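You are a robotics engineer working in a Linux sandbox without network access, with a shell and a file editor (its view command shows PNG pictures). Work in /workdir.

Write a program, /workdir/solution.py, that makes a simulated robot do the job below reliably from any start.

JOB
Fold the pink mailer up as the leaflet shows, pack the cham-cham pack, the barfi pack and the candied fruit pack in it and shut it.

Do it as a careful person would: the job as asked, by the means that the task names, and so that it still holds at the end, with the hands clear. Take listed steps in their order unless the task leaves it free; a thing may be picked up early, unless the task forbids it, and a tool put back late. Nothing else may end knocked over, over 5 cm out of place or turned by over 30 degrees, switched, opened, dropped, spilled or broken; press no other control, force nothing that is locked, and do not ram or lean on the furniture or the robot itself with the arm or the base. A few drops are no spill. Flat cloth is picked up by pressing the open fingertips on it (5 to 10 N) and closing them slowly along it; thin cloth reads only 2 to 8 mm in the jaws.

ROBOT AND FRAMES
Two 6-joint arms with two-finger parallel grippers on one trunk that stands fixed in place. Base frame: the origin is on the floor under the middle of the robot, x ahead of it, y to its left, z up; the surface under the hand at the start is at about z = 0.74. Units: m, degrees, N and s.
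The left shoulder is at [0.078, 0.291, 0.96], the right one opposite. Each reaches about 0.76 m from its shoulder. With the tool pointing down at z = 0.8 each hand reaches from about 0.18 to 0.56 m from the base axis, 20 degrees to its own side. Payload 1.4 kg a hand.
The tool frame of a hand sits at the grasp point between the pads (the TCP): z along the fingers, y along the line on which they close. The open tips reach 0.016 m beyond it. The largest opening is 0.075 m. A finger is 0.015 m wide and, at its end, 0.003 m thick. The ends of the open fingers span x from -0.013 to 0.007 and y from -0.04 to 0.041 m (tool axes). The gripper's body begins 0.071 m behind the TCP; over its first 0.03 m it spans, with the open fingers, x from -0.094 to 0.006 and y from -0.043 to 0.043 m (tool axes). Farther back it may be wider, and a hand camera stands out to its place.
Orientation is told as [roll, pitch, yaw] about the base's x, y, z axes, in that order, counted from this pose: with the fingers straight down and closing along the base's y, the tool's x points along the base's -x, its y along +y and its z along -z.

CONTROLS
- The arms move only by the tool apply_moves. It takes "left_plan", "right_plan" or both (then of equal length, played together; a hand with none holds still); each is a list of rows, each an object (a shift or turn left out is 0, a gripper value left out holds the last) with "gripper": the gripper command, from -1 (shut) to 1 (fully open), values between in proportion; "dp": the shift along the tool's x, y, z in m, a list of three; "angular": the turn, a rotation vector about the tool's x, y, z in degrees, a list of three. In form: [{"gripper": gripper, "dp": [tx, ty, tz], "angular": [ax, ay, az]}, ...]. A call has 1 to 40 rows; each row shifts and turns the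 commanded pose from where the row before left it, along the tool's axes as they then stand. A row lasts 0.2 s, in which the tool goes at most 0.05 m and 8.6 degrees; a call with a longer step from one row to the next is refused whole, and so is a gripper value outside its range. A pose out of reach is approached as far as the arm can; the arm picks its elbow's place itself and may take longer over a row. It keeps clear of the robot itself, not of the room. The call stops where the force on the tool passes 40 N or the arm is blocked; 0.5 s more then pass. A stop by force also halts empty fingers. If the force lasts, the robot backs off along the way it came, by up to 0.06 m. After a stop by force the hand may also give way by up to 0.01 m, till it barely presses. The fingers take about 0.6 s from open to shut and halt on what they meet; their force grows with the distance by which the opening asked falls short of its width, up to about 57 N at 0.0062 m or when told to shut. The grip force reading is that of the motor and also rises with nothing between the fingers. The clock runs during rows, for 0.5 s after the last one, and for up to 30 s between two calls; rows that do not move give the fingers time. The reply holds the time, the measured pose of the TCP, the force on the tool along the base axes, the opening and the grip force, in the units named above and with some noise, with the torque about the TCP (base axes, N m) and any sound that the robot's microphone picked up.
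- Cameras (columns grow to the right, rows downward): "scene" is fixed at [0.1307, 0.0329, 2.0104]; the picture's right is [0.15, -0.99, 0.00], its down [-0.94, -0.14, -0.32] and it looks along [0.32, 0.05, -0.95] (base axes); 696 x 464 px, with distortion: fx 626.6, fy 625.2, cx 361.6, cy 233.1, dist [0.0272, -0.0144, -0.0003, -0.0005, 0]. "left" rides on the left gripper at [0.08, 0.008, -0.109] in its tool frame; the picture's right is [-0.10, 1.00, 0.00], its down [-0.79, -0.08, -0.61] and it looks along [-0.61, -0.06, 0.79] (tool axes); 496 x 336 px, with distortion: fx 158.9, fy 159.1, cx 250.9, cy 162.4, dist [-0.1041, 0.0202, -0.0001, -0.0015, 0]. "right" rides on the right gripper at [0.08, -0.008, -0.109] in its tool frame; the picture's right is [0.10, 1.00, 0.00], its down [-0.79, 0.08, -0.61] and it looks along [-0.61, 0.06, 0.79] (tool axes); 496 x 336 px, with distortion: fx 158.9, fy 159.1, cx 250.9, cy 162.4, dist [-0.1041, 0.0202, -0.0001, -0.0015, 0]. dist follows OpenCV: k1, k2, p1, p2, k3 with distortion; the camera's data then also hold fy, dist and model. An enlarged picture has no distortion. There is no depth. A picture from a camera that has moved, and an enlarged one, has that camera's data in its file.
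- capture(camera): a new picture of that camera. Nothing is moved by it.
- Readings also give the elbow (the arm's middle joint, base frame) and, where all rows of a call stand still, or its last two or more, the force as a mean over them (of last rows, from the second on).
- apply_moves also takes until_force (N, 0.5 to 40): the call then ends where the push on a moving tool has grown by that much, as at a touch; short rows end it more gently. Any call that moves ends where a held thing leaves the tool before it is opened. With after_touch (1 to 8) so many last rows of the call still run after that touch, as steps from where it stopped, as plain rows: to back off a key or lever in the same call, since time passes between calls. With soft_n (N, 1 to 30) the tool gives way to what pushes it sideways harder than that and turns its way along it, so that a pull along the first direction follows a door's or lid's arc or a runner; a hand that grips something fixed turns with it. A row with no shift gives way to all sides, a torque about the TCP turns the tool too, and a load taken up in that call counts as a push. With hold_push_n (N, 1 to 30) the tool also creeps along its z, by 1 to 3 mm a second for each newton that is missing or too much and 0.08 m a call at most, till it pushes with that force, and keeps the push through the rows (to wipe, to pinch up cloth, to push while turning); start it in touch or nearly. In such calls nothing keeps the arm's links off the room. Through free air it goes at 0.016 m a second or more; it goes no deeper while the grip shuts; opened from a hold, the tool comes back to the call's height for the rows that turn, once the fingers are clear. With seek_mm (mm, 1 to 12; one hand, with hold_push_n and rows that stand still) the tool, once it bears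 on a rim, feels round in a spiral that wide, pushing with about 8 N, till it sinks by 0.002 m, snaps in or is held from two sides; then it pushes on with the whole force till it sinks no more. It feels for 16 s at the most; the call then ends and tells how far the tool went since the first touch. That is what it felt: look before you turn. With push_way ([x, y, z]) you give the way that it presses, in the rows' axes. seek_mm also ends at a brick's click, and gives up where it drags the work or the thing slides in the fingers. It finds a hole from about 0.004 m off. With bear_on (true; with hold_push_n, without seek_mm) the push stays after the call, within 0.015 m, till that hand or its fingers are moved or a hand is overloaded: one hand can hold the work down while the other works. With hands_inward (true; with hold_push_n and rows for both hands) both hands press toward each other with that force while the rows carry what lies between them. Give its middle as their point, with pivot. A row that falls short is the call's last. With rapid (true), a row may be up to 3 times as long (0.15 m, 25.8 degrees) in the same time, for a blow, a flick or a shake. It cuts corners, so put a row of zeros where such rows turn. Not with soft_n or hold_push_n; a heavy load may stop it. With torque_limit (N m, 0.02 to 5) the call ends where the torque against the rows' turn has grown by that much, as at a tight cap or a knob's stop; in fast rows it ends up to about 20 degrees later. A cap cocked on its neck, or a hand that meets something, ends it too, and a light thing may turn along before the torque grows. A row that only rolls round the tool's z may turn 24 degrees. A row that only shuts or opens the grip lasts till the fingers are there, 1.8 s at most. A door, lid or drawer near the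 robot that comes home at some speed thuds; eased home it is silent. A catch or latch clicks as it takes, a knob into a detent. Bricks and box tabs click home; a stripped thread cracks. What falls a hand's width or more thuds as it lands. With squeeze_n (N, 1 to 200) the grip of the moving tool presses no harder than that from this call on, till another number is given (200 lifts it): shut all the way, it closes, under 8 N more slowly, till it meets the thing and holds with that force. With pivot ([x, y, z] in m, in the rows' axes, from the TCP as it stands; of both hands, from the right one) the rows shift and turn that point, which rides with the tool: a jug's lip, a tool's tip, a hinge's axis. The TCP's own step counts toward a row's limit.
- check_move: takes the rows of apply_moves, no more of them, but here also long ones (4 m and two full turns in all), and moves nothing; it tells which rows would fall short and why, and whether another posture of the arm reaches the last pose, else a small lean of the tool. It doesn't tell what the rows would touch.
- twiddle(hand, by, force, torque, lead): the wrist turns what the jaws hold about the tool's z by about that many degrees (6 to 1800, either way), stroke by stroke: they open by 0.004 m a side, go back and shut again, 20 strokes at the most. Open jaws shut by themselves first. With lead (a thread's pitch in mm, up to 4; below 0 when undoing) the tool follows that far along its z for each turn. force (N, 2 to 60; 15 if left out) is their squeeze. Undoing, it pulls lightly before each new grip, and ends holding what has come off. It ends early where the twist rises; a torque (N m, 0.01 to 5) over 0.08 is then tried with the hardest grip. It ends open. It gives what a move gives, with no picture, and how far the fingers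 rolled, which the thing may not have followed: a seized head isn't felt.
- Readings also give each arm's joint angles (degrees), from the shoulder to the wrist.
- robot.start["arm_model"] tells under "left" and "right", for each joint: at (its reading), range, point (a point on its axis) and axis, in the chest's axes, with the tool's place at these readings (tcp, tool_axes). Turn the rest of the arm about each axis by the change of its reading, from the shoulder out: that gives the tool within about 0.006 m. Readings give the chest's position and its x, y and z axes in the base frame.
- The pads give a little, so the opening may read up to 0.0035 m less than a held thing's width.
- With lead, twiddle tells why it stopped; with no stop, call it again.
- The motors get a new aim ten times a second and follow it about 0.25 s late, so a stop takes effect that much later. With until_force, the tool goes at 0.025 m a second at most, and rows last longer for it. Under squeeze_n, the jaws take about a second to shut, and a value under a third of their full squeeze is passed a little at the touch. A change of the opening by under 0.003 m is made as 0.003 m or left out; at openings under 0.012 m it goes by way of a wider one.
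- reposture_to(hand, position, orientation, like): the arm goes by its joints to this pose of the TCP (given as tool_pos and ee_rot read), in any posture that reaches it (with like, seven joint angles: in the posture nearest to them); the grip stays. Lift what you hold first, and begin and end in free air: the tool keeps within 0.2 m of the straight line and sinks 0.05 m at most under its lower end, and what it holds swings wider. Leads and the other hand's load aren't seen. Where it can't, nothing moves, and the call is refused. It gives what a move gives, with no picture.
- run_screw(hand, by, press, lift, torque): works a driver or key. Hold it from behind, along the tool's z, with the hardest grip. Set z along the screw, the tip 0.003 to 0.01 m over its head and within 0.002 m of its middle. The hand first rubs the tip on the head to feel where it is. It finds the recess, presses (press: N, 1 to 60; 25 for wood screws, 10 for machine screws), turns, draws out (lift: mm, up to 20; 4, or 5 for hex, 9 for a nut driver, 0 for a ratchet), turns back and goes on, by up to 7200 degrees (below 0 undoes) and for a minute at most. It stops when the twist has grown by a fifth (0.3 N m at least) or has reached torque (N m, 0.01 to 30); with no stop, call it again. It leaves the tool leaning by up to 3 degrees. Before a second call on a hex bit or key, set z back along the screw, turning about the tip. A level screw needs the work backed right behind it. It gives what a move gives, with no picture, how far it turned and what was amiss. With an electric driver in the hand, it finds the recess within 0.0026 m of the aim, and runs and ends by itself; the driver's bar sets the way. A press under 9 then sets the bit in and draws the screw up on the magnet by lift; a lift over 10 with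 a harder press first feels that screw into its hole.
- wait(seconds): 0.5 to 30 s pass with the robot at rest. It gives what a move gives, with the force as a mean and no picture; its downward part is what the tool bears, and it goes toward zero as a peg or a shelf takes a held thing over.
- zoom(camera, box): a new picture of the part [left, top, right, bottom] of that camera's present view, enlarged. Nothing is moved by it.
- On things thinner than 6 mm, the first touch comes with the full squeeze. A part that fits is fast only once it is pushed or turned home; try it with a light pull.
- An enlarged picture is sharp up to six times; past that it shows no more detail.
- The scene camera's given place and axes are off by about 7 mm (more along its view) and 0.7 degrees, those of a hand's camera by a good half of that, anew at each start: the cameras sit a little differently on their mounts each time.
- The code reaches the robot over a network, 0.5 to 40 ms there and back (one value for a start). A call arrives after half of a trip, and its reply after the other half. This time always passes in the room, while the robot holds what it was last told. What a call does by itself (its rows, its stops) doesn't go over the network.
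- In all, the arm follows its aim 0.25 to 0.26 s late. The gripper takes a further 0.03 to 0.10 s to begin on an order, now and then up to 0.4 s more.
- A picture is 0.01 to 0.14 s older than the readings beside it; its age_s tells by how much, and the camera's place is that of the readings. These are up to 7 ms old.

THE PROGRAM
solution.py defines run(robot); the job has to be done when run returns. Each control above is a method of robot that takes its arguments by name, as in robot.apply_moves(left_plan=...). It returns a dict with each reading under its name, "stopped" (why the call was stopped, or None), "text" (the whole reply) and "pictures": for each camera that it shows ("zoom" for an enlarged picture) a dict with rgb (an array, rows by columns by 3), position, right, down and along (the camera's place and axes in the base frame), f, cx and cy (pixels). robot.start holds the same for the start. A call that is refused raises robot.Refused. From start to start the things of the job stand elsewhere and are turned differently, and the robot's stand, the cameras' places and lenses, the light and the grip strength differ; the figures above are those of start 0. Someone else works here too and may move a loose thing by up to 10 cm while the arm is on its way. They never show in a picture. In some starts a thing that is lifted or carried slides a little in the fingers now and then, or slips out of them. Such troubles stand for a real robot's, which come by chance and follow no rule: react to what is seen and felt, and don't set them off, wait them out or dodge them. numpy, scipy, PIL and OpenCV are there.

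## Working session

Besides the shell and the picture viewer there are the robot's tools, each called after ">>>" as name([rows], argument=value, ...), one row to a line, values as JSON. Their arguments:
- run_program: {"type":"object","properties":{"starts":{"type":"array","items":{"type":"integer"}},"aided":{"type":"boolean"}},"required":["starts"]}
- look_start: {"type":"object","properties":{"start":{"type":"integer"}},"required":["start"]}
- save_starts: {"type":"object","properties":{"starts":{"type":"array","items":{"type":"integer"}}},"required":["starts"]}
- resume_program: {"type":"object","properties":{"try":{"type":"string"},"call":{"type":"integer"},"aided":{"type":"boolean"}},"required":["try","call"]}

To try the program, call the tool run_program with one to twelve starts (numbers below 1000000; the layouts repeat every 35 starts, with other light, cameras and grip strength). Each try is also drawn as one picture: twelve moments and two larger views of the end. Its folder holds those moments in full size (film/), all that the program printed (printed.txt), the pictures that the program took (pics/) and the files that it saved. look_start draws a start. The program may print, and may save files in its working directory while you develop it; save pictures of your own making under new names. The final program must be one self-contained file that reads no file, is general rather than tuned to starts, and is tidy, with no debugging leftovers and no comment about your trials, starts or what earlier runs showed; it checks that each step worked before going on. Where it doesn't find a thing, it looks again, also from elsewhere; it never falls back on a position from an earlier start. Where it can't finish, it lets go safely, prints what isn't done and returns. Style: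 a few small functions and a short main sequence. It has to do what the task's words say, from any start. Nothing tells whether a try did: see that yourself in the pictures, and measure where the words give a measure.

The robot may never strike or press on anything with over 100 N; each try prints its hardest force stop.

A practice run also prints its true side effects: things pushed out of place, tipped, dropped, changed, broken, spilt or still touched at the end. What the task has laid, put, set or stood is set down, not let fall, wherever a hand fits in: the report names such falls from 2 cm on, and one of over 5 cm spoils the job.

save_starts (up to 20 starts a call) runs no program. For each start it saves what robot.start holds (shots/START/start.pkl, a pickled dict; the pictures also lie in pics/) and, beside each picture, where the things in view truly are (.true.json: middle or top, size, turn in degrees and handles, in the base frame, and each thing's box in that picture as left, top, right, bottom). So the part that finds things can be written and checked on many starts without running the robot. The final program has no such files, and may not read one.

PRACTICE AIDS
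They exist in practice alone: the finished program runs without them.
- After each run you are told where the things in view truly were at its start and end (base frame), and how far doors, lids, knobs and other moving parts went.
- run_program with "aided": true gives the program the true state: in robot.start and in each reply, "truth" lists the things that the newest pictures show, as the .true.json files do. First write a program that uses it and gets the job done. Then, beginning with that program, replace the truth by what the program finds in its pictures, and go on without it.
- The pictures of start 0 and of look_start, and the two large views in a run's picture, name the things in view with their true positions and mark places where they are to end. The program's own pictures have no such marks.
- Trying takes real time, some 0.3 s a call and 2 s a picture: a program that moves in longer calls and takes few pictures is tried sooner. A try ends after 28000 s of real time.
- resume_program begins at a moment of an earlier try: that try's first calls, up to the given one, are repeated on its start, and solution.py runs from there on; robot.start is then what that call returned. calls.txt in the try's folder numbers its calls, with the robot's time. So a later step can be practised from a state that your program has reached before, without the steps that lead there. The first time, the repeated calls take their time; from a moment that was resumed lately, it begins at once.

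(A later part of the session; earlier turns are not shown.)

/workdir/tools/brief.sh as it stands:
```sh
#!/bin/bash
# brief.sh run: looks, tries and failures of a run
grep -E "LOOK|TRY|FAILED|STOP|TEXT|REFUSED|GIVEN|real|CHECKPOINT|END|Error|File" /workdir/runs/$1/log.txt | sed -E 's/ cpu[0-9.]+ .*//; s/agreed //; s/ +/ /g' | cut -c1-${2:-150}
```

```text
truly, at the end (base frame, m): pink mailer middle [0.427, 0.004, 0.742], turned -84.0 degrees; cham-cham pack middle [0.556, -0.305, 0.752], turned -12.0 degrees; pink mailer inside top [0.431, 0.004, 0.743], turned -84.0 degrees; barfi pack middle [0.412, 0.284, 0.75], turned 178.0 degrees; candied fruit pack middle [0.451, -0.352, 0.75], turned 160.0 degrees; pink mailer right inner wall middle [0.447, -0.177, 0.742], turned to -0.0 degrees (shut 90.0, open 0.0); pink mailer left inner wall middle [0.408, 0.184, 0.742], turned to 0.0 degrees (shut 90.0, open 0.0); pink mailer right wall top middle [0.444, -0.145, 0.742], turned to 0.1 degrees (shut 90.0, open 0.0); pink mailer left wall top middle [0.411, 0.153, 0.742], turned to 0.0 degrees (shut 90.0, open 0.0); pink mailer right outer wall middle [0.44, -0.113, 0.742], turned to 0.0 degrees (shut 90.0, open 0.0); pink mailer left outer wall middle [0.415, 0.121, 0.742], turned to 0.2 degrees (shut 90.0, open 0.0); pink mailer left back ear middle [0.495, 0.119, 0.742], turned to 0.1 degrees (shut 90.0, open 0.0); pink mailer right front ear middle [0.363, -0.111, 0.753], turned to 0.0 degrees (shut 90.0, open 0.0); pink mailer right back ear middle [0.518, -0.095, 0.742], turned to 0.0 degrees (shut 90.0, open 0.0); pink mailer left front ear middle [0.34, 0.102, 0.753], turned to 0.0 degrees (shut 90.0, open 0.0); pink mailer left lid wing middle [0.576, 0.118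, 0.742], turned to 0.0 degrees (shut 90.0, open 0.0)
truly, parts that move: pink mailer left front ear turns from 90 (shut) to 0 (open) degrees: -0 at the start, -0 to -0 on the way, 0 at the end; pink mailer right front ear turns from 90 (shut) to 0 (open) degrees: -0 at the start, -0 to -0 on the way, 0 at the end; pink mailer front wall turns from 90 (shut) to 0 (open) degrees: 0 at the start, 0 to 55.6 on the way, 25.3 at the end; pink mailer left outer wall turns from 90 (shut) to 0 (open) degrees: -0 at the start, -0 to 0.2 on the way, 0.2 at the end; pink mailer left wall top turns from 90 (shut) to 0 (open) degrees: -0 at the start, -0 to -0 on the way, 0 at the end; pink mailer left inner wall turns from 90 (shut) to 0 (open) degrees: -0 at the start, -0 to -0 on the way, 0 at the end; pink mailer right inner wall turns from 90 (shut) to 0 (open) degrees: -0 at the start, -0 to -0 on the way, -0 at the end; pink mailer right wall top turns from 90 (shut) to 0 (open) degrees: -0 at the start, -0 to 0.2 on the way, 0.1 at the end
given up: the front wall does not stay up

start 159: the program ran to its end; ended at 722 s after 329 calls; force stops 0; side effects: none; picture: runs/100_start159/film.png
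truly, at the start (base frame, m): pink mailer middle [0.476, 0.055, 0.741], turned -90.0 degrees; cham-cham pack middle [0.571, -0.272, 0.752], turned 71.0 degrees; pink mailer inside top [0.48, 0.055, 0.743], turned -90.0 degrees; barfi pack middle [0.612, 0.261, 0.75], turned -177.0 degrees; candied fruit pack middle [0.652, -0.146, 0.75], turned 18.0 degrees; pink mailer left front ear middle [0.398, 0.163, 0.741], turned to -0.0 degrees (shut 90.0, open 0.0); pink mailer front wall middle [0.396, 0.056, 0.741], turned to 0.0 degrees (shut 90.0, open 0.0); steel leg sleeve middle [0.422, -0.487, 0.773], turned -90.0 degrees; steel leg sleeve middle [0.422, -0.432, 0.773], turned -90.0 degrees; press spindle middle [0.448, -0.542, 0.786], turned 90.0 degrees; steel leg sleeve middle [0.422, -0.377, 0.773], turned -90.0 degrees; brass pillar sleeve middle [0.474, -0.487, 0.789], turned -90.0 degrees; brass pillar sleeve middle [0.474, -0.432, 0.789], turned -90.0 degrees; pink mailer left outer wall middle [0.477, 0.173, 0.741], turned to -0.0 degrees (shut 90.0, open 0.0); pink mailer left wall top middle [0.477, 0.205, 0.741], turned to -0.0 degrees (shut 90.0, open 0.0); brass pillar sleeve middle [0.474, -0.377, 0.789], turned -90.0 degrees
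truly, at the end (base frame, m): pink mailer middle [0.463, -0.008, 0.741], turned -89.0 degrees; pink mailer right wall top middle [0.464, -0.094, 0.799], turned to 91.4 degrees (shut 90.0, open 0.0); pink mailer left wall top middle [0.462, 0.077, 0.799], turned to 93.4 degrees (shut 90.0, open 0.0); pink mailer right outer wall middle [0.464, -0.097, 0.771], turned to 89.5 degrees (shut 90.0, open 0.0); pink mailer right lid wing middle [0.465, -0.084, 0.776], turned to 92.7 degrees (shut 90.0, open 0.0); pink mailer right inner wall middle [0.464, -0.09, 0.771], turned to 87.9 degrees (shut 90.0, open 0.0); pink mailer left outer wall middle [0.462, 0.08, 0.771], turned to 89.5 degrees (shut 90.0, open 0.0); pink mailer left lid wing middle [0.463, 0.068, 0.776], turned to 92.4 degrees (shut 90.0, open 0.0); pink mailer left inner wall middle [0.462, 0.073, 0.771], turned to 85.9 degrees (shut 90.0, open 0.0); brass pillar sleeve middle [0.474, -0.377, 0.789], turned -90.0 degrees; steel leg sleeve middle [0.422, -0.377, 0.773], turned -90.0 degrees; pink mailer lid middle [0.463, -0.008, 0.797], turned to 91.3 degrees (shut 90.0, open 0.0); pink mailer front wall middle [0.411, -0.009, 0.77], turned to 89.1 degrees (shut 90.0, open 0.0); pink mailer tuck flap middle [0.414, -0.009, 0.769], turned to 88.2 degrees (shut 90.0, open 0.0); brass pillar sleeve middle [0.474, -0.432, 0.789], turned -90.0 degrees; steel leg sleeve middle [0.422, -0.432, 0.773], turned -90.0 degrees
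truly, parts that move: pink mailer left front ear turns from 90 (shut) to 0 (open) degrees: -0 at the start, -14.9 to 154.2 on the way, 89.4 at the end; pink mailer front wall turns from 90 (shut) to 0 (open) degrees: 0 at the start, 0 to 141.9 on the way, 89.1 at the end; pink mailer left outer wall turns from 90 (shut) to 0 (open) degrees: -0 at the start, -0 to 90.5 on the way, 89.5 at the end; pink mailer left wall top turns from 90 (shut) to 0 (open) degrees: -0 at the start, -0 to 98.1 on the way, 93.4 at the end; pink mailer left inner wall turns from 90 (shut) to 0 (open) degrees: -0 at the start, -0 to 110.5 on the way, 85.9 at the end; pink mailer right inner wall turns from 90 (shut) to 0 (open) degrees: -0 at the start, -0 to 111 on the way, 87.9 at the end; pink mailer right front ear turns from 90 (shut) to 0 (open) degrees: -0 at the start, -14.9 to 154.3 on the way, 89.4 at the end; pink mailer right wall top turns from 90 (shut) to 0 (open) degrees: -0 at the start, -0 to 93.3 on the way, 91.4 at the end

start 160: the program ran to its end; ended at 715 s after 328 calls; force stops 0; side effects: none; picture: runs/100_start160/film.png
truly, at the start (base frame, m): pink mailer middle [0.378, -0.052, 0.741], turned -81.0 degrees; cham-cham pack middle [0.566, -0.274, 0.752], turned -46.0 degrees; pink mailer inside top [0.382, -0.051, 0.743], turned -81.0 degrees; barfi pack middle [0.313, 0.268, 0.75], turned -152.0 degrees; candied fruit pack middle [0.433, -0.327, 0.75], turned -6.0 degrees; pink mailer left wall top middle [0.355, 0.096, 0.741], turned to -0.0 degrees (shut 90.0, open 0.0); pink mailer left outer wall middle [0.36, 0.064, 0.741], turned to -0.0 degrees (shut 90.0, open 0.0); pink mailer left inner wall middle [0.35, 0.127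, 0.741], turned to -0.0 degrees (shut 90.0, open 0.0); pink mailer left front ear middle [0.283, 0.042, 0.741], turned to -0.0 degrees (shut 90.0, open 0.0); steel leg sleeve middle [0.322, -0.482, 0.773], turned -90.0 degrees; steel leg sleeve middle [0.322, -0.537, 0.773], turned -90.0 degrees; pink mailer left back ear middle [0.439, 0.067, 0.741], turned to 0.0 degrees (shut 90.0, open 0.0); steel leg sleeve middle [0.322, -0.427, 0.773], turned -90.0 degrees; press spindle middle [0.348, -0.592, 0.786], turned 90.0 degrees; brass pillar sleeve middle [0.374, -0.482, 0.789], turned -90.0 degrees; brass pillar sleeve middle [0.374, -0.537, 0.789], turned -90.0 degrees
truly, at the end (base frame, m): pink mailer right wall top middle [0.457, -0.099, 0.799], turned to 91.9 degrees (shut 90.0, open 0.0); pink mailer left wall top middle [0.457, 0.071, 0.799], turned to 93.0 degrees (shut 90.0, open 0.0); pink mailer right outer wall middle [0.457, -0.102, 0.771], turned to 89.5 degrees (shut 90.0, open 0.0); pink mailer right lid wing middle [0.458, -0.09, 0.776], turned to 92.7 degrees (shut 90.0, open 0.0); pink mailer right inner wall middle [0.457, -0.095, 0.771], turned to 87.4 degrees (shut 90.0, open 0.0); pink mailer left outer wall middle [0.457, 0.075, 0.771], turned to 89.5 degrees (shut 90.0, open 0.0); pink mailer left lid wing middle [0.458, 0.063, 0.776], turned to 91.2 degrees (shut 90.0, open 0.0); pink mailer left inner wall middle [0.457, 0.067, 0.771], turned to 86.2 degrees (shut 90.0, open 0.0); pink mailer lid middle [0.458, -0.014, 0.797], turned to 91.4 degrees (shut 90.0, open 0.0); brass pillar sleeve middle [0.374, -0.427, 0.789], turned -90.0 degrees; pink mailer front wall middle [0.405, -0.014, 0.77], turned to 89.1 degrees (shut 90.0,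 open 0.0); pink mailer tuck flap middle [0.408, -0.014, 0.769], turned to 88.2 degrees (shut 90.0, open 0.0); steel leg sleeve middle [0.322, -0.427, 0.773], turned -90.0 degrees; pink mailer back wall middle [0.508, -0.014, 0.771], turned to 91.3 degrees (shut 90.0, open 0.0); brass pillar sleeve middle [0.374, -0.482, 0.789], turned -90.0 degrees; steel leg sleeve middle [0.322, -0.482, 0.773], turned -90.0 degrees
truly, parts that move: pink mailer left wall top turns from 90 (shut) to 0 (open) degrees: -0 at the start, -0 to 93.2 on the way, 93 at the end; pink mailer left outer wall turns from 90 (shut) to 0 (open) degrees: -0 at the start, -0 to 90.4 on the way, 89.5 at the end; pink mailer left inner wall turns from 90 (shut) to 0 (open) degrees: -0 at the start, -0 to 111.5 on the way, 86.2 at the end; pink mailer left front ear turns from 90 (shut) to 0 (open) degrees: -0 at the start, -19.4 to 155.7 on the way, 89.4 at the end; pink mailer left back ear turns from 90 (shut) to 0 (open) degrees: 0 at the start, 0 to 164.4 on the way, 89.4 at the end; pink mailer right front ear turns from 90 (shut) to 0 (open) degrees: -0 at the start, -19.4 to 155.2 on the way, 89.4 at the end; pink mailer right inner wall turns from 90 (shut) to 0 (open) degrees: -0 at the start, -0 to 111 on the way, 87.4 at the end; pink mailer right wall top turns from 90 (shut) to 0 (open) degrees: -0 at the start, -0 to 93.6 on the way, 91.9 at the end

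start 161: the program ran to its end; ended at 733 s after 336 calls; force stops 0; side effects: none; picture: runs/100_start161/film.png
truly, at the start (base frame, m): pink mailer middle [0.431, -0.067, 0.741], turned -34.0 degrees; cham-cham pack middle [0.359, -0.327, 0.752], turned -58.0 degrees; pink mailer inside top [0.434, -0.064, 0.743], turned -34.0 degrees; barfi pack middle [0.429, 0.283, 0.75], turned -28.0 degrees; candied fruit pack middle [0.682, -0.204, 0.75], turned 81.0 degrees; pink mailer left inner wall middle [0.282, 0.035, 0.741], turned to -0.0 degrees (shut 90.0, open 0.0); pink mailer left wall top middle [0.308, 0.017, 0.741], turned to -0.0 degrees (shut 90.0, open 0.0); pink mailer left outer wall middle [0.334, -0.001, 0.741], turned to -0.0 degrees (shut 90.0, open 0.0); pink mailer left front ear middle [0.298, -0.072, 0.741], turned to -0.0 degrees (shut 90.0, open 0.0); pink mailer front wall middle [0.386, -0.133, 0.741], turned to 0.0 degrees (shut 90.0, open 0.0); pink mailer left back ear middle [0.387, 0.059, 0.741], turned to 0.0 degrees (shut 90.0, open 0.0); pink mailer left lid wing middle [0.44, 0.12, 0.741], turned to 0.0 degrees (shut 90.0, open 0.0); pink mailer right front ear middle [0.475, -0.193, 0.741], turned to -0.0 degrees (shut 90.0, open 0.0); pink mailer back wall middle [0.477, -0.001, 0.741], turned to -0.0 degrees (shut 90.0, open 0.0); pink mailer right outer wall middle [0.528, -0.134, 0.741], turned to -0.0 degrees (shut 90.0, open 0.0); pink mailer lid middle [0.521, 0.064, 0.741], turned to -0.0 degrees (shut 90.0, open 0.0)
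truly, at the end (base frame, m): pink mailer right wall top middle [0.471, -0.088, 0.799], turned to 91.7 degrees (shut 90.0, open 0.0); pink mailer left wall top middle [0.47, 0.083, 0.799], turned to 93.1 degrees (shut 90.0, open 0.0); pink mailer right outer wall middle [0.471, -0.091, 0.771], turned to 89.5 degrees (shut 90.0, open 0.0); pink mailer right lid wing middle [0.471, -0.079, 0.776], turned to 92.8 degrees (shut 90.0, open 0.0); pink mailer right inner wall middle [0.471, -0.084, 0.771], turned to 87.6 degrees (shut 90.0, open 0.0); pink mailer left outer wall middle [0.47, 0.086, 0.771], turned to 89.5 degrees (shut 90.0, open 0.0); pink mailer left lid wing middle [0.471, 0.074, 0.776], turned to 90.8 degrees (shut 90.0, open 0.0); pink mailer left inner wall middle [0.47, 0.079, 0.771], turned to 86.2 degrees (shut 90.0, open 0.0); pink mailer lid middle [0.47, -0.003, 0.797], turned to 91.3 degrees (shut 90.0, open 0.0); pink mailer front wall middle [0.418, -0.003, 0.77], turned to 89.1 degrees (shut 90.0, open 0.0); pink mailer back wall middle [0.521, -0.002, 0.771], turned to 91.3 degrees (shut 90.0, open 0.0); brass pillar sleeve middle [0.424, -0.477, 0.789], turned -90.0 degrees; steel leg sleeve middle [0.372, -0.477, 0.773], turned -90.0 degrees; brass pillar sleeve middle [0.424, -0.532, 0.789], turned -90.0 degrees; steel leg sleeve middle [0.372, -0.532, 0.773], turned -90.0 degrees; peg board middle [0.398, -0.557, 0.754], turned -90.0 degrees
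truly, parts that move: pink mailer left inner wall turns from 90 (shut) to 0 (open) degrees: -0 at the start, -0 to 111 on the way, 86.2 at the end; pink mailer left wall top turns from 90 (shut) to 0 (open) degrees: -0 at the start, -0 to 93.3 on the way, 93.1 at the end; pink mailer left outer wall turns from 90 (shut) to 0 (open) degrees: -0 at the start, -0.1 to 90.5 on the way, 89.5 at the end; pink mailer left front ear turns from 90 (shut) to 0 (open) degrees: -0 at the start, -13.7 to 154.3 on the way, 89.4 at the end; pink mailer front wall turns from 90 (shut) to 0 (open) degrees: 0 at the start, 0 to 141.4 on the way, 89.1 at the end; pink mailer left back ear turns from 90 (shut) to 0 (open) degrees: 0 at the start, 0 to 160.3 on the way, 89.5 at the end; pink mailer left lid wing turns from 90 (shut) to 0 (open) degrees: 0 at the start, -1.2 to 166.1 on the way, 90.8 at the end; pink mailer right front ear turns from 90 (shut) to 0 (open) degrees: -0 at the start, -13.7 to 154.8 on the way, 89.4 at the end

start 162: the program did not end by itself; ended at 27851 s after 37407 calls; force stops 0; side effects: sweet box on the floor; picture: runs/100_start162/film.png
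truly, at the start (base frame, m): pink mailer middle [0.406, -0.029, 0.741], turned -66.0 degrees; cham-cham pack middle [0.472, -0.318, 0.752], turned -83.0 degrees; pink mailer inside top [0.409, -0.028, 0.743], turned -66.0 degrees; barfi pack middle [0.42, 0.261, 0.75], turned -99.0 degrees; candied fruit pack middle [0.394, -0.246, 0.75], turned 13.0 degrees; pink mailer left front ear middle [0.29, 0.037, 0.741], turned to -0.0 degrees (shut 90.0, open 0.0); pink mailer right front ear middle [0.376, -0.159, 0.741], turned to -0.0 degrees (shut 90.0, open 0.0); pink mailer left wall top middle [0.346, 0.108, 0.741], turned to -0.0 degrees (shut 90.0, open 0.0); pink mailer left outer wall middle [0.359, 0.078, 0.741], turned to -0.0 degrees (shut 90.0, open 0.0); pink mailer left inner wall middle [0.333, 0.137, 0.741], turned to -0.0 degrees (shut 90.0, open 0.0); pink mailer right outer wall middle [0.453, -0.137, 0.741], turned to -0.0 degrees (shut 90.0, open 0.0); pink mailer right wall top middle [0.466, -0.167, 0.741], turned to -0.0 degrees (shut 90.0, open 0.0); pink mailer front wall middle [0.332, -0.061, 0.741], turned to 0.0 degrees (shut 90.0, open 0.0); pink mailer right inner wall middle [0.478, -0.196, 0.741], turned to -0.0 degrees (shut 90.0, open 0.0); pink mailer left back ear middle [0.435, 0.101, 0.741], turned to 0.0 degrees (shut 90.0, open 0.0); steel leg sleeve middle [0.372, -0.427, 0.773], turned -90.0 degrees
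truly, at the end (base frame, m): steel leg sleeve middle [0.372, -0.427, 0.773], turned -90.0 degrees; brass pillar sleeve middle [0.424, -0.427, 0.789], turned -90.0 degrees; steel leg sleeve middle [0.372, -0.482, 0.773], turned -90.0 degrees
truly, parts that move: pink mailer left front ear turns from 90 (shut) to 0 (open) degrees: -0 at the start, -18.7 to 153.7 on the way, 89.4 at the end; pink mailer right front ear turns from 90 (shut) to 0 (open) degrees: -0 at the start, -18.7 to 155.4 on the way, 89.4 at the end; pink mailer left wall top turns from 90 (shut) to 0 (open) degrees: -0 at the start, -0 to 94.8 on the way, 92.9 at the end; pink mailer left outer wall turns from 90 (shut) to 0 (open) degrees: -0 at the start, -0 to 90.4 on the way, 89.5 at the end; pink mailer left inner wall turns from 90 (shut) to 0 (open) degrees: -0 at the start, -0 to 110.5 on the way, 84.7 at the end; pink mailer right outer wall turns from 90 (shut) to 0 (open) degrees: -0 at the start, -0 to 90.5 on the way, 89.5 at the end; pink mailer right wall top turns from 90 (shut) to 0 (open) degrees: -0 at the start, -0 to 94 on the way, 90.5 at the end; pink mailer front wall turns from 90 (shut) to 0 (open) degrees: 0 at the start, 0 to 143.1 on the way, 89.9 at the end

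start 152: the program ran to its end; ended at 769 s after 351 calls; force stops 0; side effects: none; picture: runs/100_start152/film.png
truly, at the start (base frame, m): pink mailer middle [0.488, -0.122, 0.741], turned 18.0 degrees; cham-cham pack middle [0.504, -0.29, 0.752], turned 154.0 degrees; pink mailer inside top [0.486, -0.118, 0.743], turned 18.0 degrees; barfi pack middle [0.345, 0.262, 0.75], turned 79.0 degrees; candied fruit pack middle [0.636, -0.359, 0.75], turned 51.0 degrees; pink mailer left lid wing middle [0.346, 0.001, 0.741], turned to 0.0 degrees (shut 90.0, open 0.0); steel leg sleeve middle [0.372, -0.482, 0.773], turned -90.0 degrees; steel leg sleeve middle [0.372, -0.537, 0.773], turned -90.0 degrees; steel leg sleeve middle [0.372, -0.427, 0.773], turned -90.0 degrees; pink mailer tuck flap middle [0.417, 0.102, 0.741], turned to -0.0 degrees (shut 90.0, open 0.0); press spindle middle [0.398, -0.592, 0.786], turned 90.0 degrees; brass pillar sleeve middle [0.424, -0.482, 0.789], turned -90.0 degrees; pink mailer left back ear middle [0.361, -0.079, 0.741], turned to 0.0 degrees (shut 90.0, open 0.0); brass pillar sleeve middle [0.424, -0.537, 0.789], turned -90.0 degrees; pink mailer lid middle [0.439, 0.03, 0.741], turned to -0.0 degrees (shut 90.0, open 0.0); brass pillar sleeve middle [0.424, -0.427, 0.789], turned -90.0 degrees
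truly, at the end (base frame, m): pink mailer right wall top middle [0.477, -0.094, 0.799], turned to 91.3 degrees (shut 90.0, open 0.0); pink mailer left wall top middle [0.478, 0.076, 0.799], turned to 92.9 degrees (shut 90.0, open 0.0); pink mailer right outer wall middle [0.477, -0.098, 0.771], turned to 89.5 degrees (shut 90.0, open 0.0); pink mailer right lid wing middle [0.478, -0.085, 0.776], turned to 93.3 degrees (shut 90.0, open 0.0); pink mailer right inner wall middle [0.477, -0.09, 0.771], turned to 88.0 degrees (shut 90.0, open 0.0); pink mailer left outer wall middle [0.479, 0.079, 0.771], turned to 89.5 degrees (shut 90.0, open 0.0); pink mailer left lid wing middle [0.479, 0.067, 0.776], turned to 92.4 degrees (shut 90.0, open 0.0); pink mailer left inner wall middle [0.478, 0.072, 0.771], turned to 86.3 degrees (shut 90.0, open 0.0); pink mailer lid middle [0.478, -0.009, 0.797], turned to 91.4 degrees (shut 90.0, open 0.0); brass pillar sleeve middle [0.424, -0.427, 0.789], turned -90.0 degrees; pink mailer front wall middle [0.426, -0.009, 0.77], turned to 89.1 degrees (shut 90.0, open 0.0); steel leg sleeve middle [0.372, -0.427, 0.773], turned -90.0 degrees; pink mailer back wall middle [0.528, -0.01, 0.771], turned to 91.3 degrees (shut 90.0, open 0.0); brass pillar sleeve middle [0.424, -0.482, 0.789], turned -90.0 degrees; steel leg sleeve middle [0.372, -0.482, 0.773], turned -90.0 degrees; peg board middle [0.398, -0.507, 0.754], turned -90.0 degrees
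truly, parts that move: pink mailer left lid wing turns from 90 (shut) to 0 (open) degrees: 0 at the start, -0.1 to 164.8 on the way, 92.4 at the end; pink mailer tuck flap turns from 90 (shut) to 0 (open) degrees: -0 at the start, -0 to 124.2 on the way, 88.2 at the end; pink mailer left back ear turns from 90 (shut) to 0 (open) degrees: 0 at the start, 0 to 160.7 on the way, 89.5 at the end; pink mailer lid turns from 90 (shut) to 0 (open) degrees: -0 at the start, -2 to 91.4 on the way, 91.4 at the end; pink mailer left inner wall turns from 90 (shut) to 0 (open) degrees: -0 at the start, -0 to 111.1 on the way, 86.3 at the end; pink mailer left wall top turns from 90 (shut) to 0 (open) degrees: -0 at the start, -0 to 98.2 on the way, 92.9 at the end; pink mailer left front ear turns from 90 (shut) to 0 (open) degrees: -0 at the start, -17 to 155.7 on the way, 89.4 at the end; pink mailer left outer wall turns from 90 (shut) to 0 (open) degrees: -0 at the start, -0.2 to 90.4 on the way, 89.5 at the end

start 151: the program ran to its end; ended at 782 s after 357 calls; force stops 0; side effects: none; picture: runs/100_start151/film.png
truly, at the start (base frame, m): pink mailer middle [0.293, -0.001, 0.741], turned -103.0 degrees; cham-cham pack middle [0.256, -0.298, 0.752], turned -78.0 degrees; pink mailer inside top [0.297, -0.002, 0.743], turned -103.0 degrees; barfi pack middle [0.338, 0.273, 0.75], turned 150.0 degrees; candied fruit pack middle [0.515, -0.168, 0.75], turned 149.0 degrees; pink mailer left outer wall middle [0.319, 0.114, 0.741], turned to -0.0 degrees (shut 90.0, open 0.0); pink mailer left back ear middle [0.394, 0.086, 0.741], turned to 0.0 degrees (shut 90.0, open 0.0); pink mailer left wall top middle [0.326, 0.145, 0.741], turned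 to -0.0 degrees (shut 90.0, open 0.0); pink mailer left front ear middle [0.24, 0.121, 0.741], turned to -0.0 degrees (shut 90.0, open 0.0); pink mailer left inner wall middle [0.333, 0.176, 0.741], turned to -0.0 degrees (shut 90.0, open 0.0); pink mailer back wall middle [0.372, -0.019, 0.741], turned to -0.0 degrees (shut 90.0, open 0.0); pink mailer front wall middle [0.215, 0.017, 0.741], turned to 0.0 degrees (shut 90.0, open 0.0); pink mailer left lid wing middle [0.471, 0.059, 0.741], turned to 0.0 degrees (shut 90.0, open 0.0); pink mailer right wall top middle [0.26, -0.147, 0.741], turned to -0.0 degrees (shut 90.0, open 0.0); pink mailer lid middle [0.449, -0.036, 0.741], turned to -0.0 degrees (shut 90.0, open 0.0); pink mailer right outer wall middle [0.267, -0.115, 0.741], turned to -0.0 degrees (shut 90.0, open 0.0)
truly, at the end (base frame, m): pink mailer right wall top middle [0.473, -0.09, 0.799], turned to 91.8 degrees (shut 90.0, open 0.0); pink mailer left wall top middle [0.47, 0.08, 0.799], turned to 93.1 degrees (shut 90.0, open 0.0); pink mailer right outer wall middle [0.473, -0.093, 0.771], turned to 89.5 degrees (shut 90.0, open 0.0); pink mailer right lid wing middle [0.474, -0.081, 0.776], turned to 92.4 degrees (shut 90.0, open 0.0); pink mailer left outer wall middle [0.47, 0.084, 0.771], turned to 89.5 degrees (shut 90.0, open 0.0); pink mailer right inner wall middle [0.473, -0.086, 0.771], turned to 87.4 degrees (shut 90.0, open 0.0); pink mailer left lid wing middle [0.471, 0.072, 0.776], turned to 91.5 degrees (shut 90.0, open 0.0); pink mailer left inner wall middle [0.47, 0.077, 0.771], turned to 86.2 degrees (shut 90.0, open 0.0); pink mailer lid middle [0.472, -0.005, 0.797], turned to 91.3 degrees (shut 90.0, open 0.0); pink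 mailer front wall middle [0.42, -0.006, 0.77], turned to 89.1 degrees (shut 90.0, open 0.0); brass pillar sleeve middle [0.324, -0.427, 0.789], turned -90.0 degrees; pink mailer back wall middle [0.522, -0.004, 0.771], turned to 91.3 degrees (shut 90.0, open 0.0); steel leg sleeve middle [0.272, -0.427, 0.773], turned -90.0 degrees; brass pillar sleeve middle [0.324, -0.482, 0.789], turned -90.0 degrees; mailer leaflet middle [0.699, 0.091, 0.877], turned -86.0 degrees; steel leg sleeve middle [0.272, -0.482, 0.773], turned -90.0 degrees
truly, parts that move: pink mailer left outer wall turns from 90 (shut) to 0 (open) degrees: -0 at the start, -0 to 90.4 on the way, 89.5 at the end; pink mailer left back ear turns from 90 (shut) to 0 (open) degrees: 0 at the start, 0 to 163.5 on the way, 89.5 at the end; pink mailer left wall top turns from 90 (shut) to 0 (open) degrees: -0 at the start, -0 to 98.1 on the way, 93.1 at the end; pink mailer left front ear turns from 90 (shut) to 0 (open) degrees: -0 at the start, -13.5 to 156.1 on the way, 89.4 at the end; pink mailer left inner wall turns from 90 (shut) to 0 (open) degrees: -0 at the start, -0 to 109.6 on the way, 86.2 at the end; pink mailer back wall turns from 90 (shut) to 0 (open) degrees: -0 at the start, -0 to 91.3 on the way, 91.3 at the end; pink mailer front wall turns from 90 (shut) to 0 (open) degrees: 0 at the start, 0 to 141.3 on the way, 89.1 at the end; pink mailer left lid wing turns from 90 (shut) to 0 (open) degrees: 0 at the start, -0.2 to 166.5 on the way, 91.5 at the end
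```

```bash
cd /workdir
cp old/final_099.py solution.py; ls -la runs/100_start162 | head -8; ls runs/100_start162 | wc -l; du -sh runs/100_start162; df -h /workdir | tail -1; wc -l runs/100_start162/log.txt runs/100_start162/calls.txt; tools/brief.sh 100_start162 170 | head -70
```

```text
total 19908
drwxr-xr-x   4 agent agent    4096 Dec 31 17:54 .
drwxr-xr-x 206 agent agent   12288 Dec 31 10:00 ..
-rw-r--r--   1 agent agent 1022115 Jan  1  1970 calls.txt
-rw-r--r--   1 agent agent  237041 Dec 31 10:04 ck_fold_ears.pkl
-rw-r--r--   1 agent agent  388519 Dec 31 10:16 ck_fold_flap.pkl
-rw-r--r--   1 agent agent 1369683 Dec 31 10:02 ck_fold_front.pkl
-rw-r--r--   1 agent agent  246100 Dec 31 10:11 ck_fold_left_side.pkl
64
46M	runs/100_start162
/dev/vda        252G  6.3G   75G   8% /
  37408 runs/100_start162/log.txt
  37407 runs/100_start162/calls.txt
  74815 total
CHECKPOINT make_room call 30 t 34.3 cpu8
TRY set_aside barfi pack [430 280 y174]
TRY set_aside candied fruit pack [400 -290 y106]
CHECKPOINT fold_front call 50 t 75.5 cpu8
LOOK #53 0.98 [412 -19 y-64] moved [1.5 1. 0. ] err [1.5 1. 0.4]
TRY drag
LOOK #60 0.98 [427 -2 y-82] moved [ 2. -3. 3.9] err [-0.3 3. 0.4]
TRY pry_front
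LOOK #69 0.98 [426 -3 y-82] moved [ 0.2 -1.2 -0.2] err [-0. 1.7 0.2] F5/10
TRY pry_front
LOOK #78 0.98 [430 -2 y-82] moved [-0.5 4.5 0.4] err [1. 2.1 0.5] F14/20
TRY push_front
LOOK #88 0.98 [431 -1 y-82] moved [-0.5 0.5 0. ] err [0.6 2.6 0.2] F83/84
CHECKPOINT fold_ears call 88 t 169.7 cpu11
TRY carry [385 0 y-90]
LOOK #97 0.98 [386 0 y-90] moved [-0.2 1.5 0.2] err [0.8 1.4 0.4]
TRY pry right (133.5, 74)
LOOK #106 0.98 [386 3 y-90] moved [-3. 0. 0.1] err [-0.2 1.5 0.6] rbe10/12
TRY push_back_ear 1
LOOK #116 0.98 [387 3 y-90] moved [0.5 0.5 0. ] err [0.3 2. 0.6] rbe100/97
TRY pry left (-133.5, 74)
LOOK #125 0.98 [386 2 y-90] moved [ 0.3 -1. -0.2] err [0.5 1. 0.3] lbe10/12
TRY push_back_ear -1
LOOK #135 0.98 [386 2 y-90] moved [0.8 0.3 0.1] err [1.3 1.2 0.4] lbe100/98
TRY turn_front_ear 1
LOOK #147 0.98 [388 2 y-89] moved [-0.5 2. 0.9] err [0.8 1.2 0.2] rfe94/92
TRY turn_front_ear -1
LOOK #159 0.98 [392 3 y-90] moved [-0.5 3.5 -1.2] err [0.3 1.7 0.5] lfe94/91
CHECKPOINT fold_right_side call 159 t 362.4 cpu14
TRY raise_back
LOOK #172 0.96 [403 0 y-90] moved [-2. 1.2 -0.2] err [-2.6 1.8 1. ] B88/87
LOOK #179 0.97 [400 -4 y-91] moved [ 4.5 -2.5 -1. ] err [1.9 0.3 0. ] B88/87
TRY roll_side 1
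LOOK #185 0.84 [403 -2 y-88] moved [-2.5 2. 3.5] err [2.5 0.5 2.9] B88/87
 STOP 190 stopped in row 2 (right hand): the held thing left the tool; the commanded pose is now the | [403 -4 y-89] F84 B87 rfe89 rbe89 rw1 ro89 rt94 ri68 lfe88 lbe89 lo
 TEXT 195 heard: click
LOOK #203 0.96 [406 -7 y-89] moved [2.5 6. 2.2] err [1.6 3.2 1.2] B88/87 ro91/90
TRY press_top 1
CHECKPOINT fold_left_side call 206 t 452.2 cpu15
TRY hold_right_side
TRY roll_side -1
LOOK #215 0.65 [404 -11 y-94] moved [ 4. -3. -4.5] err [ 1.7 1.1 -4. ] B88/87
 STOP 219 stopped in row 14 (left hand): the held thing left the tool; the commanded pose is now the | [403 -8 y-89] F88 B87 rfe90 rbe90 rw1 ro90 rt93 ri87 lfe89 lbe89 lo
 TEXT 225 heard: click
LOOK #233 0.95 [406 -7 y-88] moved [0. 0. 0.5] err [-0.3 2.1 1. ] B90/89 lo90/90
TRY press_top -1
LOOK #239 0.96 [405 -6 y-89] moved [-0.8 -1. -0.5] err [-1.1 1.1 0.5]
CHECKPOINT pack_all call 239 t 514.4 cpu17
TRY put_in cham-cham pack
LOOK #252 0.77 [401 -8 y-89] moved [ 1.8 -4. 0. ] err [1.7 1.1 0.1]
LOOK #255 0.72 [404 -7 y-88] moved [ 1. -1.5 0.5] err [0.9 3.6 0.6]
TRY put_in barfi pack
LOOK #267 0.71 [402 -5 y-88] moved [-2. -1.5 0. ] err [-1.1 2.1 0.6]
LOOK #270 0.65 [404 -6 y-89] moved [-1. 0.2 -0.1] err [-0.1 3.8 0.5]
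TRY put_in candied fruit pack
LOOK #282 0.80 [402 -7 y-89] moved [ 0.8 -2. -0.2] err [0.7 1.9 0.2]
LOOK #285 0.76 [404 -7 y-88] moved [ 0.2 -0.2 0.2] err [0.2 3.6 0.7]
CHECKPOINT fold_wings call 285 t 616.4 cpu20
TRY crease_wings
LOOK #302 0.78 [464 -13 y-89] moved [3.2 2. 0.1] err [-1.6 1.5 0.2] rw100/94 lw93/93 L0/-1
LOOK #305 0.78 [467 -14 y-89] moved [4. 5. 0.] err [-0.8 4.5 0.1] rw98/94 lw94/93 L0/-1
CHECKPOINT fold_flap call 305 t 670.9 cpu21
TRY crease_flap
LOOK #317 0.71 [464 -10 y-88] moved [0. 2. 1.] err [-1.8 0.5 1.1] T56/54 L1/1
LOOK #320 0.73 [468 -10 y-89] moved [-0.2 6. 0.2] err [-2. 4.5 0.3] T58/54 L0/1
CHECKPOINT shut_lid call 320 t 707.2 cpu22
TRY tuck_in
 STOP 324 stopped in row 5 (right hand): the held thing left the tool; the commanded pose is now the | [452 -13 y-89] F90 B91 L8 T133 rfe89 rbe90 rw94 ro90 rt92 ri88 lfe8
LOOK #326 0.77 [450 -9 y-88] moved [ -1. -18. 0.9] err [-5.1 2.5 1.2] L10/9
LOOK #328 0.76 [424 -9 y-87] moved [ -1. -26. 0.6] err [-4.9 1.6 1.1] L8/7
```

```bash
cd /workdir; tools/brief.sh 100_start158 170 | head -40
```

```text
CHECKPOINT make_room call 30 t 34.3 cpu10
TRY set_aside cham-cham pack [490 -305 y169]
TRY set_aside barfi pack [415 280 y-2]
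CHECKPOINT fold_front call 50 t 74.7 cpu11
LOOK #53 0.93 [438 -40 y-72] moved [2.2 1.5 0.5] err [2.2 1.5 0.8]
TRY drag
LOOK #60 0.93 [433 -6 y-85] moved [5.8 2.3 1.5] err [1. 3.8 0.5]
TRY pry_front
LOOK #69 0.93 [430 -7 y-85] moved [ 1.2 -3. 0. ] err [2.3 0.8 0.5] F0/10
TRY pry_front
LOOK #78 0.93 [429 -7 y-85] moved [-0.5 -0.5 -0.2] err [2.8 0.2 0.3] F0/16
TRY pry_front
LOOK #87 0.93 [427 -6 y-85] moved [-0.5 -1.8 0. ] err [1.5 0.5 0.3] F0/18
TRY pry_front
LOOK #96 0.93 [427 -5 y-85] moved [-1. 0. 0.] err [1.6 1.4 0.3] F0/20
TRY pry_front
LOOK #105 0.93 [427 -5 y-85] moved [-0.5 -0.5 0.1] err [1.2 1.9 0.4] F0/21
TRY pry_front
LOOK #114 0.93 [427 -4 y-85] moved [-0.8 0.5 0. ] err [0.4 1.4 0.4] F0/23
TRY pry_front
LOOK #123 0.93 [427 -5 y-85] moved [0.5 0. 0. ] err [0.9 1.4 0.4] F3/24
TRY pry_front
LOOK #132 0.93 [425 -4 y-85] moved [-0.5 -2. 0. ] err [1.6 1.3 0.4] F0/25
GIVEN UP 132 the front wall does not stay up | run:1975 > fold_front:1404
real 294.33 cpu 14.7
```

```bash
cd /workdir; sed -n '/CHECKPOINT shut_lid/,$p' runs/100_start162/log.txt | head -48 | sed -E 's/ rfe[0-9]+ rbe[0-9]+//; s/ ro[0-9]+ rt.*//; s/ cpu.*//' | cut -c1-190; echo ...; tail -2 runs/100_start162/log.txt | cut -c1-200; grep -n "while " src/*.py; sed -n '/    def play/,/    def grip/p' src/a_core.py | head -90; sed -n '/^def fold_front/,/^def /p' src/g_fold.py; sed -n '/^def push_front/,/^def /p' src/g_fold.py
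```

```text
CHECKPOINT shut_lid call 320 t 707.2
TRY tuck_in
#321 t713 tuck_in:1772 r[8 46 216] e[-2 -2 5] r0 w48.4 l[-218 -49 190] e[0 1 0] r0 w0.0 | [463 -12 y-89] F90 B90 L1 T54 rw94
#322 t714 tuck_in:1773 r[8 47 200] e[-2 -1 1] r0 w48.4 | [463 -12 y-89] F90 B90 L1 T54 rw94
#323 t719 tuck_in:1775 r[12 26 128] e[2 -1 -10] r1 w46.1 | [461 -12 y-89] F90 B91 L3 T124 rw94
  STOP 324 stopped in row 5 (right hand): the held thing left the tool; the commanded pose is now the | [452 -13 y-89] F90 B91 L8 T133 rw94
#325 t721 lead_flap:1747 r[11 20 121] e[3 -5 -6] r2 w40.5 | [448 -14 y-89] F90 B91 L9 T132 rw94
LOOK #326 agreed 0.77 [450 -9 y-88] moved [ -1.  -18.    0.9] err [-5.1  2.5  1.2] L10/9
WEDGED L10 T132 true L9 T132
#327 t724 lead_flap:1754 r[12 22 118] e[4 -7 -6] r2 w41.6 | [423 -14 y-88] F90 B91 L7 T130 rw94
LOOK #328 agreed 0.76 [424 -9 y-87] moved [ -1.  -26.    0.6] err [-4.9  1.6  1.1] L8/7
WEDGED L8 T134 true L7 T130
#329 t727 lead_flap:1754 r[12 26 119] e[5 -10 -9] r3 w43.0 | [392 -15 y-88] F90 B91 L3 T128 rw94
LOOK #330 agreed 0.75 [400 -11 y-86] moved [  1.  -24.2   1.5] err [-3.3  8.4  2. ] L7/3
WEDGED L7 T130 true L3 T128
#331 t729 lead_flap:1754 r[12 29 120] e[6 -9 -10] r3 w42.8 | [366 -20 y-86] F90 B91 T128 rw94
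LOOK #332 agreed 0.71 [391 -12 y-67] moved [ 0.5 -9.  18.5] err [-5.5 25.6 18.9] L18/0
WEDGED L18 T115 true L0 T128
#333 t731 lead_flap:1754 r[12 25 110] e[3 -16 -8] r4 w43.0 | [347 -31 y-71] F90 B90 L7 T129 rw94
LOOK #334 agreed 0.91 [351 -26 y-70] moved [ -2.2 -42.   -2.9] err [-2.9  5.5  1. ] L6/7
WEDGED L6 T138 true L7 T129
#335 t734 lead_flap:1754 r[12 34 114] e[9 -18 -17] r6 w43.6 | [308 -48 y-73] F90 B90 L-3 T128 rw94
LOOK #336 agreed 0.86 [312 -44 y-72] moved [  3.5 -42.5  -1.8] err [-2.6  5.   1.5] L0/-3
WEDGED L0 T138 true L-3 T128
#337 t737 lead_flap:1754 r[8 39 122] e[8 -12 -14] r5 w44.8 | [275 -67 y-74] t3 F90 B90 L-4 T125 rw94
LOOK #338 agreed 0.93 [279 -65 y-73] moved [  9.8 -38.   -1.5] err [-0.5  4.7  0.7] L14/-4
WEDGED L14 T149 true L-4 T125
#339 t740 lead_flap:1754 r[2 29 117] e[8 -19 -8] r5 w46.3 | [233 -97 y-74] t6 F90 B90 L-5 T122 rw94
LOOK #340 agreed 0.43 [207 -45 y-57] moved [-40. -64.  16.] err [-57.1 -11.2  16.9] L28/-5
WEDGED L28 T151 true L-5 T122
  TEXT 341 right hand out of reach, approached as far as the arm can: row 17 (row 17: the arm would meet the robot's body; short by 0.005 m and 3.0 degrees)
  TEXT 342 right hand out of reach, approached as far as the arm can: row 1 (row 1: the arm would meet the robot's body; short by 0.011 m and 6.0 degrees)
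  TEXT 343 right hand out of reach, approached as far as the arm can: row 1 (row 1: the arm would meet the robot's body; short by 0.008 m and 4.0 degrees)
  TEXT 344 right hand out of reach, approached as far as the arm can: row 1 (row 1: the arm would meet the robot's body; short by 0.008 m and 4.0 degrees)
  TEXT 345 right hand out of reach, approached as far as the arm can: row 1 (row 1: the arm would meet the robot's body; short by 0.008 m and 4.0 degrees)
  TEXT 346 right hand out of reach, approached as far as the arm can: row 1 (row 1: the arm would meet the robot's body; short by 0.008 m and 4.0 degrees)
  TEXT 347 right hand out of reach, approached as far as the arm can: row 1 (row 1: the arm would meet the robot's body; short by 0.007 m and 4.0 degrees)
  TEXT 348 right hand out of reach, approached as far as the arm can: row 1 (row 1: the arm would meet the robot's body; short by 0.008 m and 4.0 degrees)
  TEXT 349 right hand out of reach, approached as far as the arm can: row 1 (row 1: the arm would meet the robot's body; short by 0.008 m and 4.0 degrees)
  TEXT 350 right hand out of reach, approached as far as the arm can: row 1 (row 1: the arm would meet the robot's body; short by 0.008 m and 4.0 degrees)
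  TEXT 351 right hand out of reach, approached as far as the arm can: row 1 (row 1: the arm would meet the robot's body; short by 0.007 m and 4.0 degrees)
  TEXT 352 right hand out of reach, approached as far as the arm can: row 1 (row 1: the arm would meet the robot's body; short by 0.014 m and 8.0 degrees)
  TEXT 353 right hand out of reach, approached as far as the arm can: row 1 (row 1: the arm would meet the robot's body; short by 0.014 m and 8.0 degrees)
#353 t753 lead_flap:1754 r[5 12 111] e[24 17 2] r11 w46.6 | [210 -80 y-64] t11 F90 B89 L-5 T121 rw94
LOOK #354 agreed 0.31 [201 -37 y-54] moved [-10.   -0.    3.3] err [-42.7  10.7   9.9] L42/-5
WEDGED L42 T118 true L-5 T121
  TEXT 355 right hand out of reach, approached as far as the arm can: row 1 (row 1: the arm would meet the robot's body; short by 0.01 m and 4.0 degrees)
  TEXT 356 right hand out of reach, approached as far as the arm can: row 1 (row 1: the arm would meet the robot's body; short by 0.01 m and 4.0 degrees)
...
  TEXT 37406 right hand out of reach, approached as far as the arm can: row 1 (row 1: the arm would meet the robot's body; short by 0.009 m and 5.0 degrees)
  TEXT 37407 right hand out of reach, approached as far as the arm can: row 1 (row 1: the arm would meet the robot's body; short by 0.009 m and 5.0 degrees)
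src/a_core.py:274:        while any(rows.values()):
src/c_sight.py:82:        while before != top:
src/c_sight.py:85:                while (value := score(best + move)) > top:
src/d_calib.py:88:        while hand.joints_for(target, hand.goal)[1] > 1 or hand.joints_for(target, hand.goal)[0][2] < 25:
src/e_work.py:47:        while centre[0] > 340 and room[cell_of(centre)] < 235:
src/f_packs.py:15:    """What a hand must keep clear of while it handles one pack, as clearances at several heights.
src/g_fold.py:157:    while start < box.angles[name] + 24 and hand.posture_for(over(on_ear(start), 110)) is None:
src/g_fold.py:197:    """Station that turns the back wall with a moment (N mm) while it presses its crease onto the table."""
src/g_fold.py:209:    """The mailer as the cameras of these hands show it while its back wall is held up."""
src/g_fold.py:266:    """Lift a side from the table, roll it over the ears and press its tab home, while the other hand holds the far side."""
src/h_lid.py:179:        while steps:
    def play(self, rows, **options):
        """Send the rows, going on after those that fall a little short or after which a grip comes free."""
        while any(rows.values()):
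            parts = {hand: steps[:40] for hand, steps in rows.items()}
            plans = {hand.name + "_plan": [dict(row_between(before, s[0]), gripper=s[-1] / 37.5 - 1)
                                           for before, s in zip([hand.command] + [s[0] for s in part], part)]
                     for hand, part in parts.items()}
            reply = self.robot.apply_moves(**plans, **options)
            self.clicks += "click" in reply["text"]
            stop = re.search(r"row (\d+)", reply["stopped"] or "")
            short = re.search(r"(\w+) hand out of reach.*?row (\d+).*?short by ([\d.]+) m and ([\d.]+) deg", reply["text"])
            played = max(1, int(stop[1] if stop else short[2] if short else 40))
            for hand, part in parts.items():
                before, now = ([(hand.command,)] + part[:played])[-2:]
                hand.command, hand.goal, hand.lead, hand.load, hand.opening = now
                if short and short[1] == hand.name:
                    missing = np.array([1000 * float(short[3]), float(short[4])]) / np.maximum(gap(before[0], now[0]), 1)
                    hand.command, hand.doubt = blend(now[0], before[0], min(1, missing.max())), 1.0
            for hand in self.hands:
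                hand.read(reply)
                if reply["stopped"]:
                    hand.command, hand.doubt = hand.reading, 1.0
            if reply["stopped"] and "left the tool" not in reply["stopped"] or short and float(short[3]) > 0.03:
                for hand in self.hands:
                    hand.goal, (hand.lead, hand.load) = hand.q, np.zeros((2, 6))
                raise Failed(reply["stopped"] or short[0])
            rows = {hand: steps[played:] for hand, steps in rows.items()}
            rows = self.in_short_rows(rows) if stop or short else rows

    def travel(self, targets, grip=None):
        """Take hands through free air to a pose, or through a list of them; the jaws open at once but close halfway."""
        plans = {}
        for hand, poses in targets.items():
            route, opening = hand.route(*(poses if isinstance(poses, list) else [poses])), (grip or {}).get(hand, hand.opening)
            plans[hand] = [(target, (), opening if i > 1 else max(opening, hand.opening)) for i, target in enumerate(route)]
        self.move(plans, step=35, grip={hand: plan[0][2] for hand, plan in plans.items()}, rest=1)
        for hand in targets:
            hand.resync()

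    def grip(self, openings, rest=3, **options):
def fold_front(work):
    """Raise the front wall."""
    work.look()
    pried = 0
    for _ in range(8):
        if work.box.angles["front"] > 68:
            return
        if pried == 0 or gap(work.box.frame, work.front_site)[0] > 40:
            bring(work, work.front_site)
        if work.box.angles["front"] < 13 or pried < 2:
            pried += work.perform({"front": min(work.box.angles["front"] + 9, 20)}, pry_front)
        else:
            work.perform({"front": 84}, push_front)
    raise Failed("the front wall does not stay up")


def push_back_ear(work, s):
def push_front(work):
    frame = work.box.frame
    push_over(work, 1, "front", (18, -109.3), lambda point, a: lean(frame, point, 1, 33, np.interp(a, [30, 100], [27, 10]), X),
              lowest(lean(frame, [-30, 16, CARD], -1, 32, -8)), weight=16, push=3.5, step=6)


def fold_front(work):
```

```bash
cd /workdir; for r in runs/100_start1{71,72,73,74,57,59,60,61,52,51}; do echo $r; sed -n '/CHECKPOINT shut_lid/,$p' $r/log.txt | grep -E "^LOOK|^WEDGED" | sed -E 's/^LOOK #[0-9]+ agreed [0-9.]+ \[([0-9]+) .*/x\1/; s/WEDGED //; s/ true /|/' | tr '\n' ' '; echo; sed -n '/CHECKPOINT fold_front/,/CHECKPOINT fold_ears/p' $r/log.txt | grep -oE " F-?[0-9]+/[0-9]+" | tr '\n' ' '; echo; done; sed -n '/^def fit_box/,/^def /p' src/c_sight.py
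```

```text
runs/100_start171
x462 L22 T118|L21 T123 x461 L34 T122|L33 T126 x459 L48 T118|L46 T124 x459 L69 T111|L69 T117 x459 
 F2/9  F6/13  F8/17  F10/19  F12/20  F14/21  F84/83 
runs/100_start172
x467 L24 T111|L24 T116 x468 L44 T109|L42 T116 x474 L68 T106|L70 T114 x478 
 F5/9  F14/18  F84/84 
runs/100_start173
x458 L22 T123|L21 T126 x453 L35 T120|L33 T125 x453 L48 T118|L46 T124 x454 L65 T113|L65 T120 x456 L72 T108|L73 T111 x456 
 F6/10  F14/19  F19/23  F84/83 
runs/100_start174
x462 L26 T117|L25 T123 x461 L44 T122|L41 T125 x461 L68 T114|L69 T117 x459 
 F6/10  F16/20  F84/84 
runs/100_start157
x461 L22 T120|L22 T123 x463 L42 T114|L39 T120 x463 L68 T112|L67 T117 x466 
 F8/10  F17/18  F83/83 
runs/100_start159
x465 L23 T119|L22 T124 x465 L37 T119|L35 T124 x466 L52 T118|L52 T124 x466 L73 T115|L72 T117 x466 
 F10/11  F18/21  F84/84 
runs/100_start160
x456 L22 T121|L21 T125 x454 L37 T118|L35 T123 x454 L54 T118|L53 T122 x456 L74 T113|L73 T112 x457 
 F4/10  F8/15  F14/22  F86/85 
runs/100_start161
x464 L22 T118|L21 T123 x465 L36 T115|L35 T122 x466 L56 T119|L55 T124 x469 L79 T122|L77 T116 x468 
 F4/10  F9/14  F16/21  F85/84 
runs/100_start152
x463 L24 T117|L22 T124 x462 L38 T116|L37 T123 x464 L59 T117|L58 T124 x470 L74 T112|L74 T112 x466 
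 F6/10  F16/19  F85/84 
runs/100_start151
x462 L24 T116|L24 T120 x462 L41 T117|L39 T123 x464 L61 T116|L61 T122 x468 L74 T111|L74 T114 x469 
 F9/11  F19/19  F85/83 
def fit_box(views, box, names, cluttered):
    """The mailer with its pose and the named creases fitted to its outline in the pictures, and their agreement.

    Where the background is one of the cluttered cells, only a clear lilac counts in full, and maroon counts only
    once the mailer has shaded sides.
    """
    def varied(values):
        return Box(shifted(box.frame, values), box.angles | dict(zip(names, np.clip(values[3:], 0, 130))))

    def score(values):
        solids = list(varied(values).solids())
        return sum(window.score(solids) for window in windows) - 4 * np.abs(values - expected)[3:].sum()

    corners = np.vstack(list(box.solids()))
    centre = (corners.min(0) + corners.max(0)) / 2
    windows = [Window(view, centre, np.linalg.norm(corners - centre, axis=1).max() + 110, pink, 480) for view in views]
    for window in windows:
        doubtful = cluttered[cell_of(window.ground)]
        lit = np.percentile(np.r_[window.colours[(window.evidence > 0.9) & ~doubtful].mean(-1), 100], 70)
        most = np.interp(lilac(window.colours, lit), [0, 1], [0.5 if box.angles["back"] > 60 else -0.3, 1])
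        window.evidence[doubtful] = np.minimum(window.evidence, most)[doubtful]
    expected = np.array([0, 0, 0] + [box.angles[name] for name in names], float)
    steps = np.diag([4, 4, 2] + [8] * len(names))
    starts = [expected + 16 * (i * steps[0] + j * steps[1]) for i in (0, -1, 1) for j in (0, -1, 1)]
    values = climb(score, max(starts, key=score), 8 * steps[:3], 5)
    for i in range(3, len(values)):
        values = max([values] + [np.r_[values[:i], angle, values[i + 1:]] for angle in range(0, 130, 10)], key=score)
    found = varied(climb(score, values, steps, 5))
    return found, agreement(windows, list(found.solids()))


def fit_pack(views, pack, frame, colour, cover=()):
```

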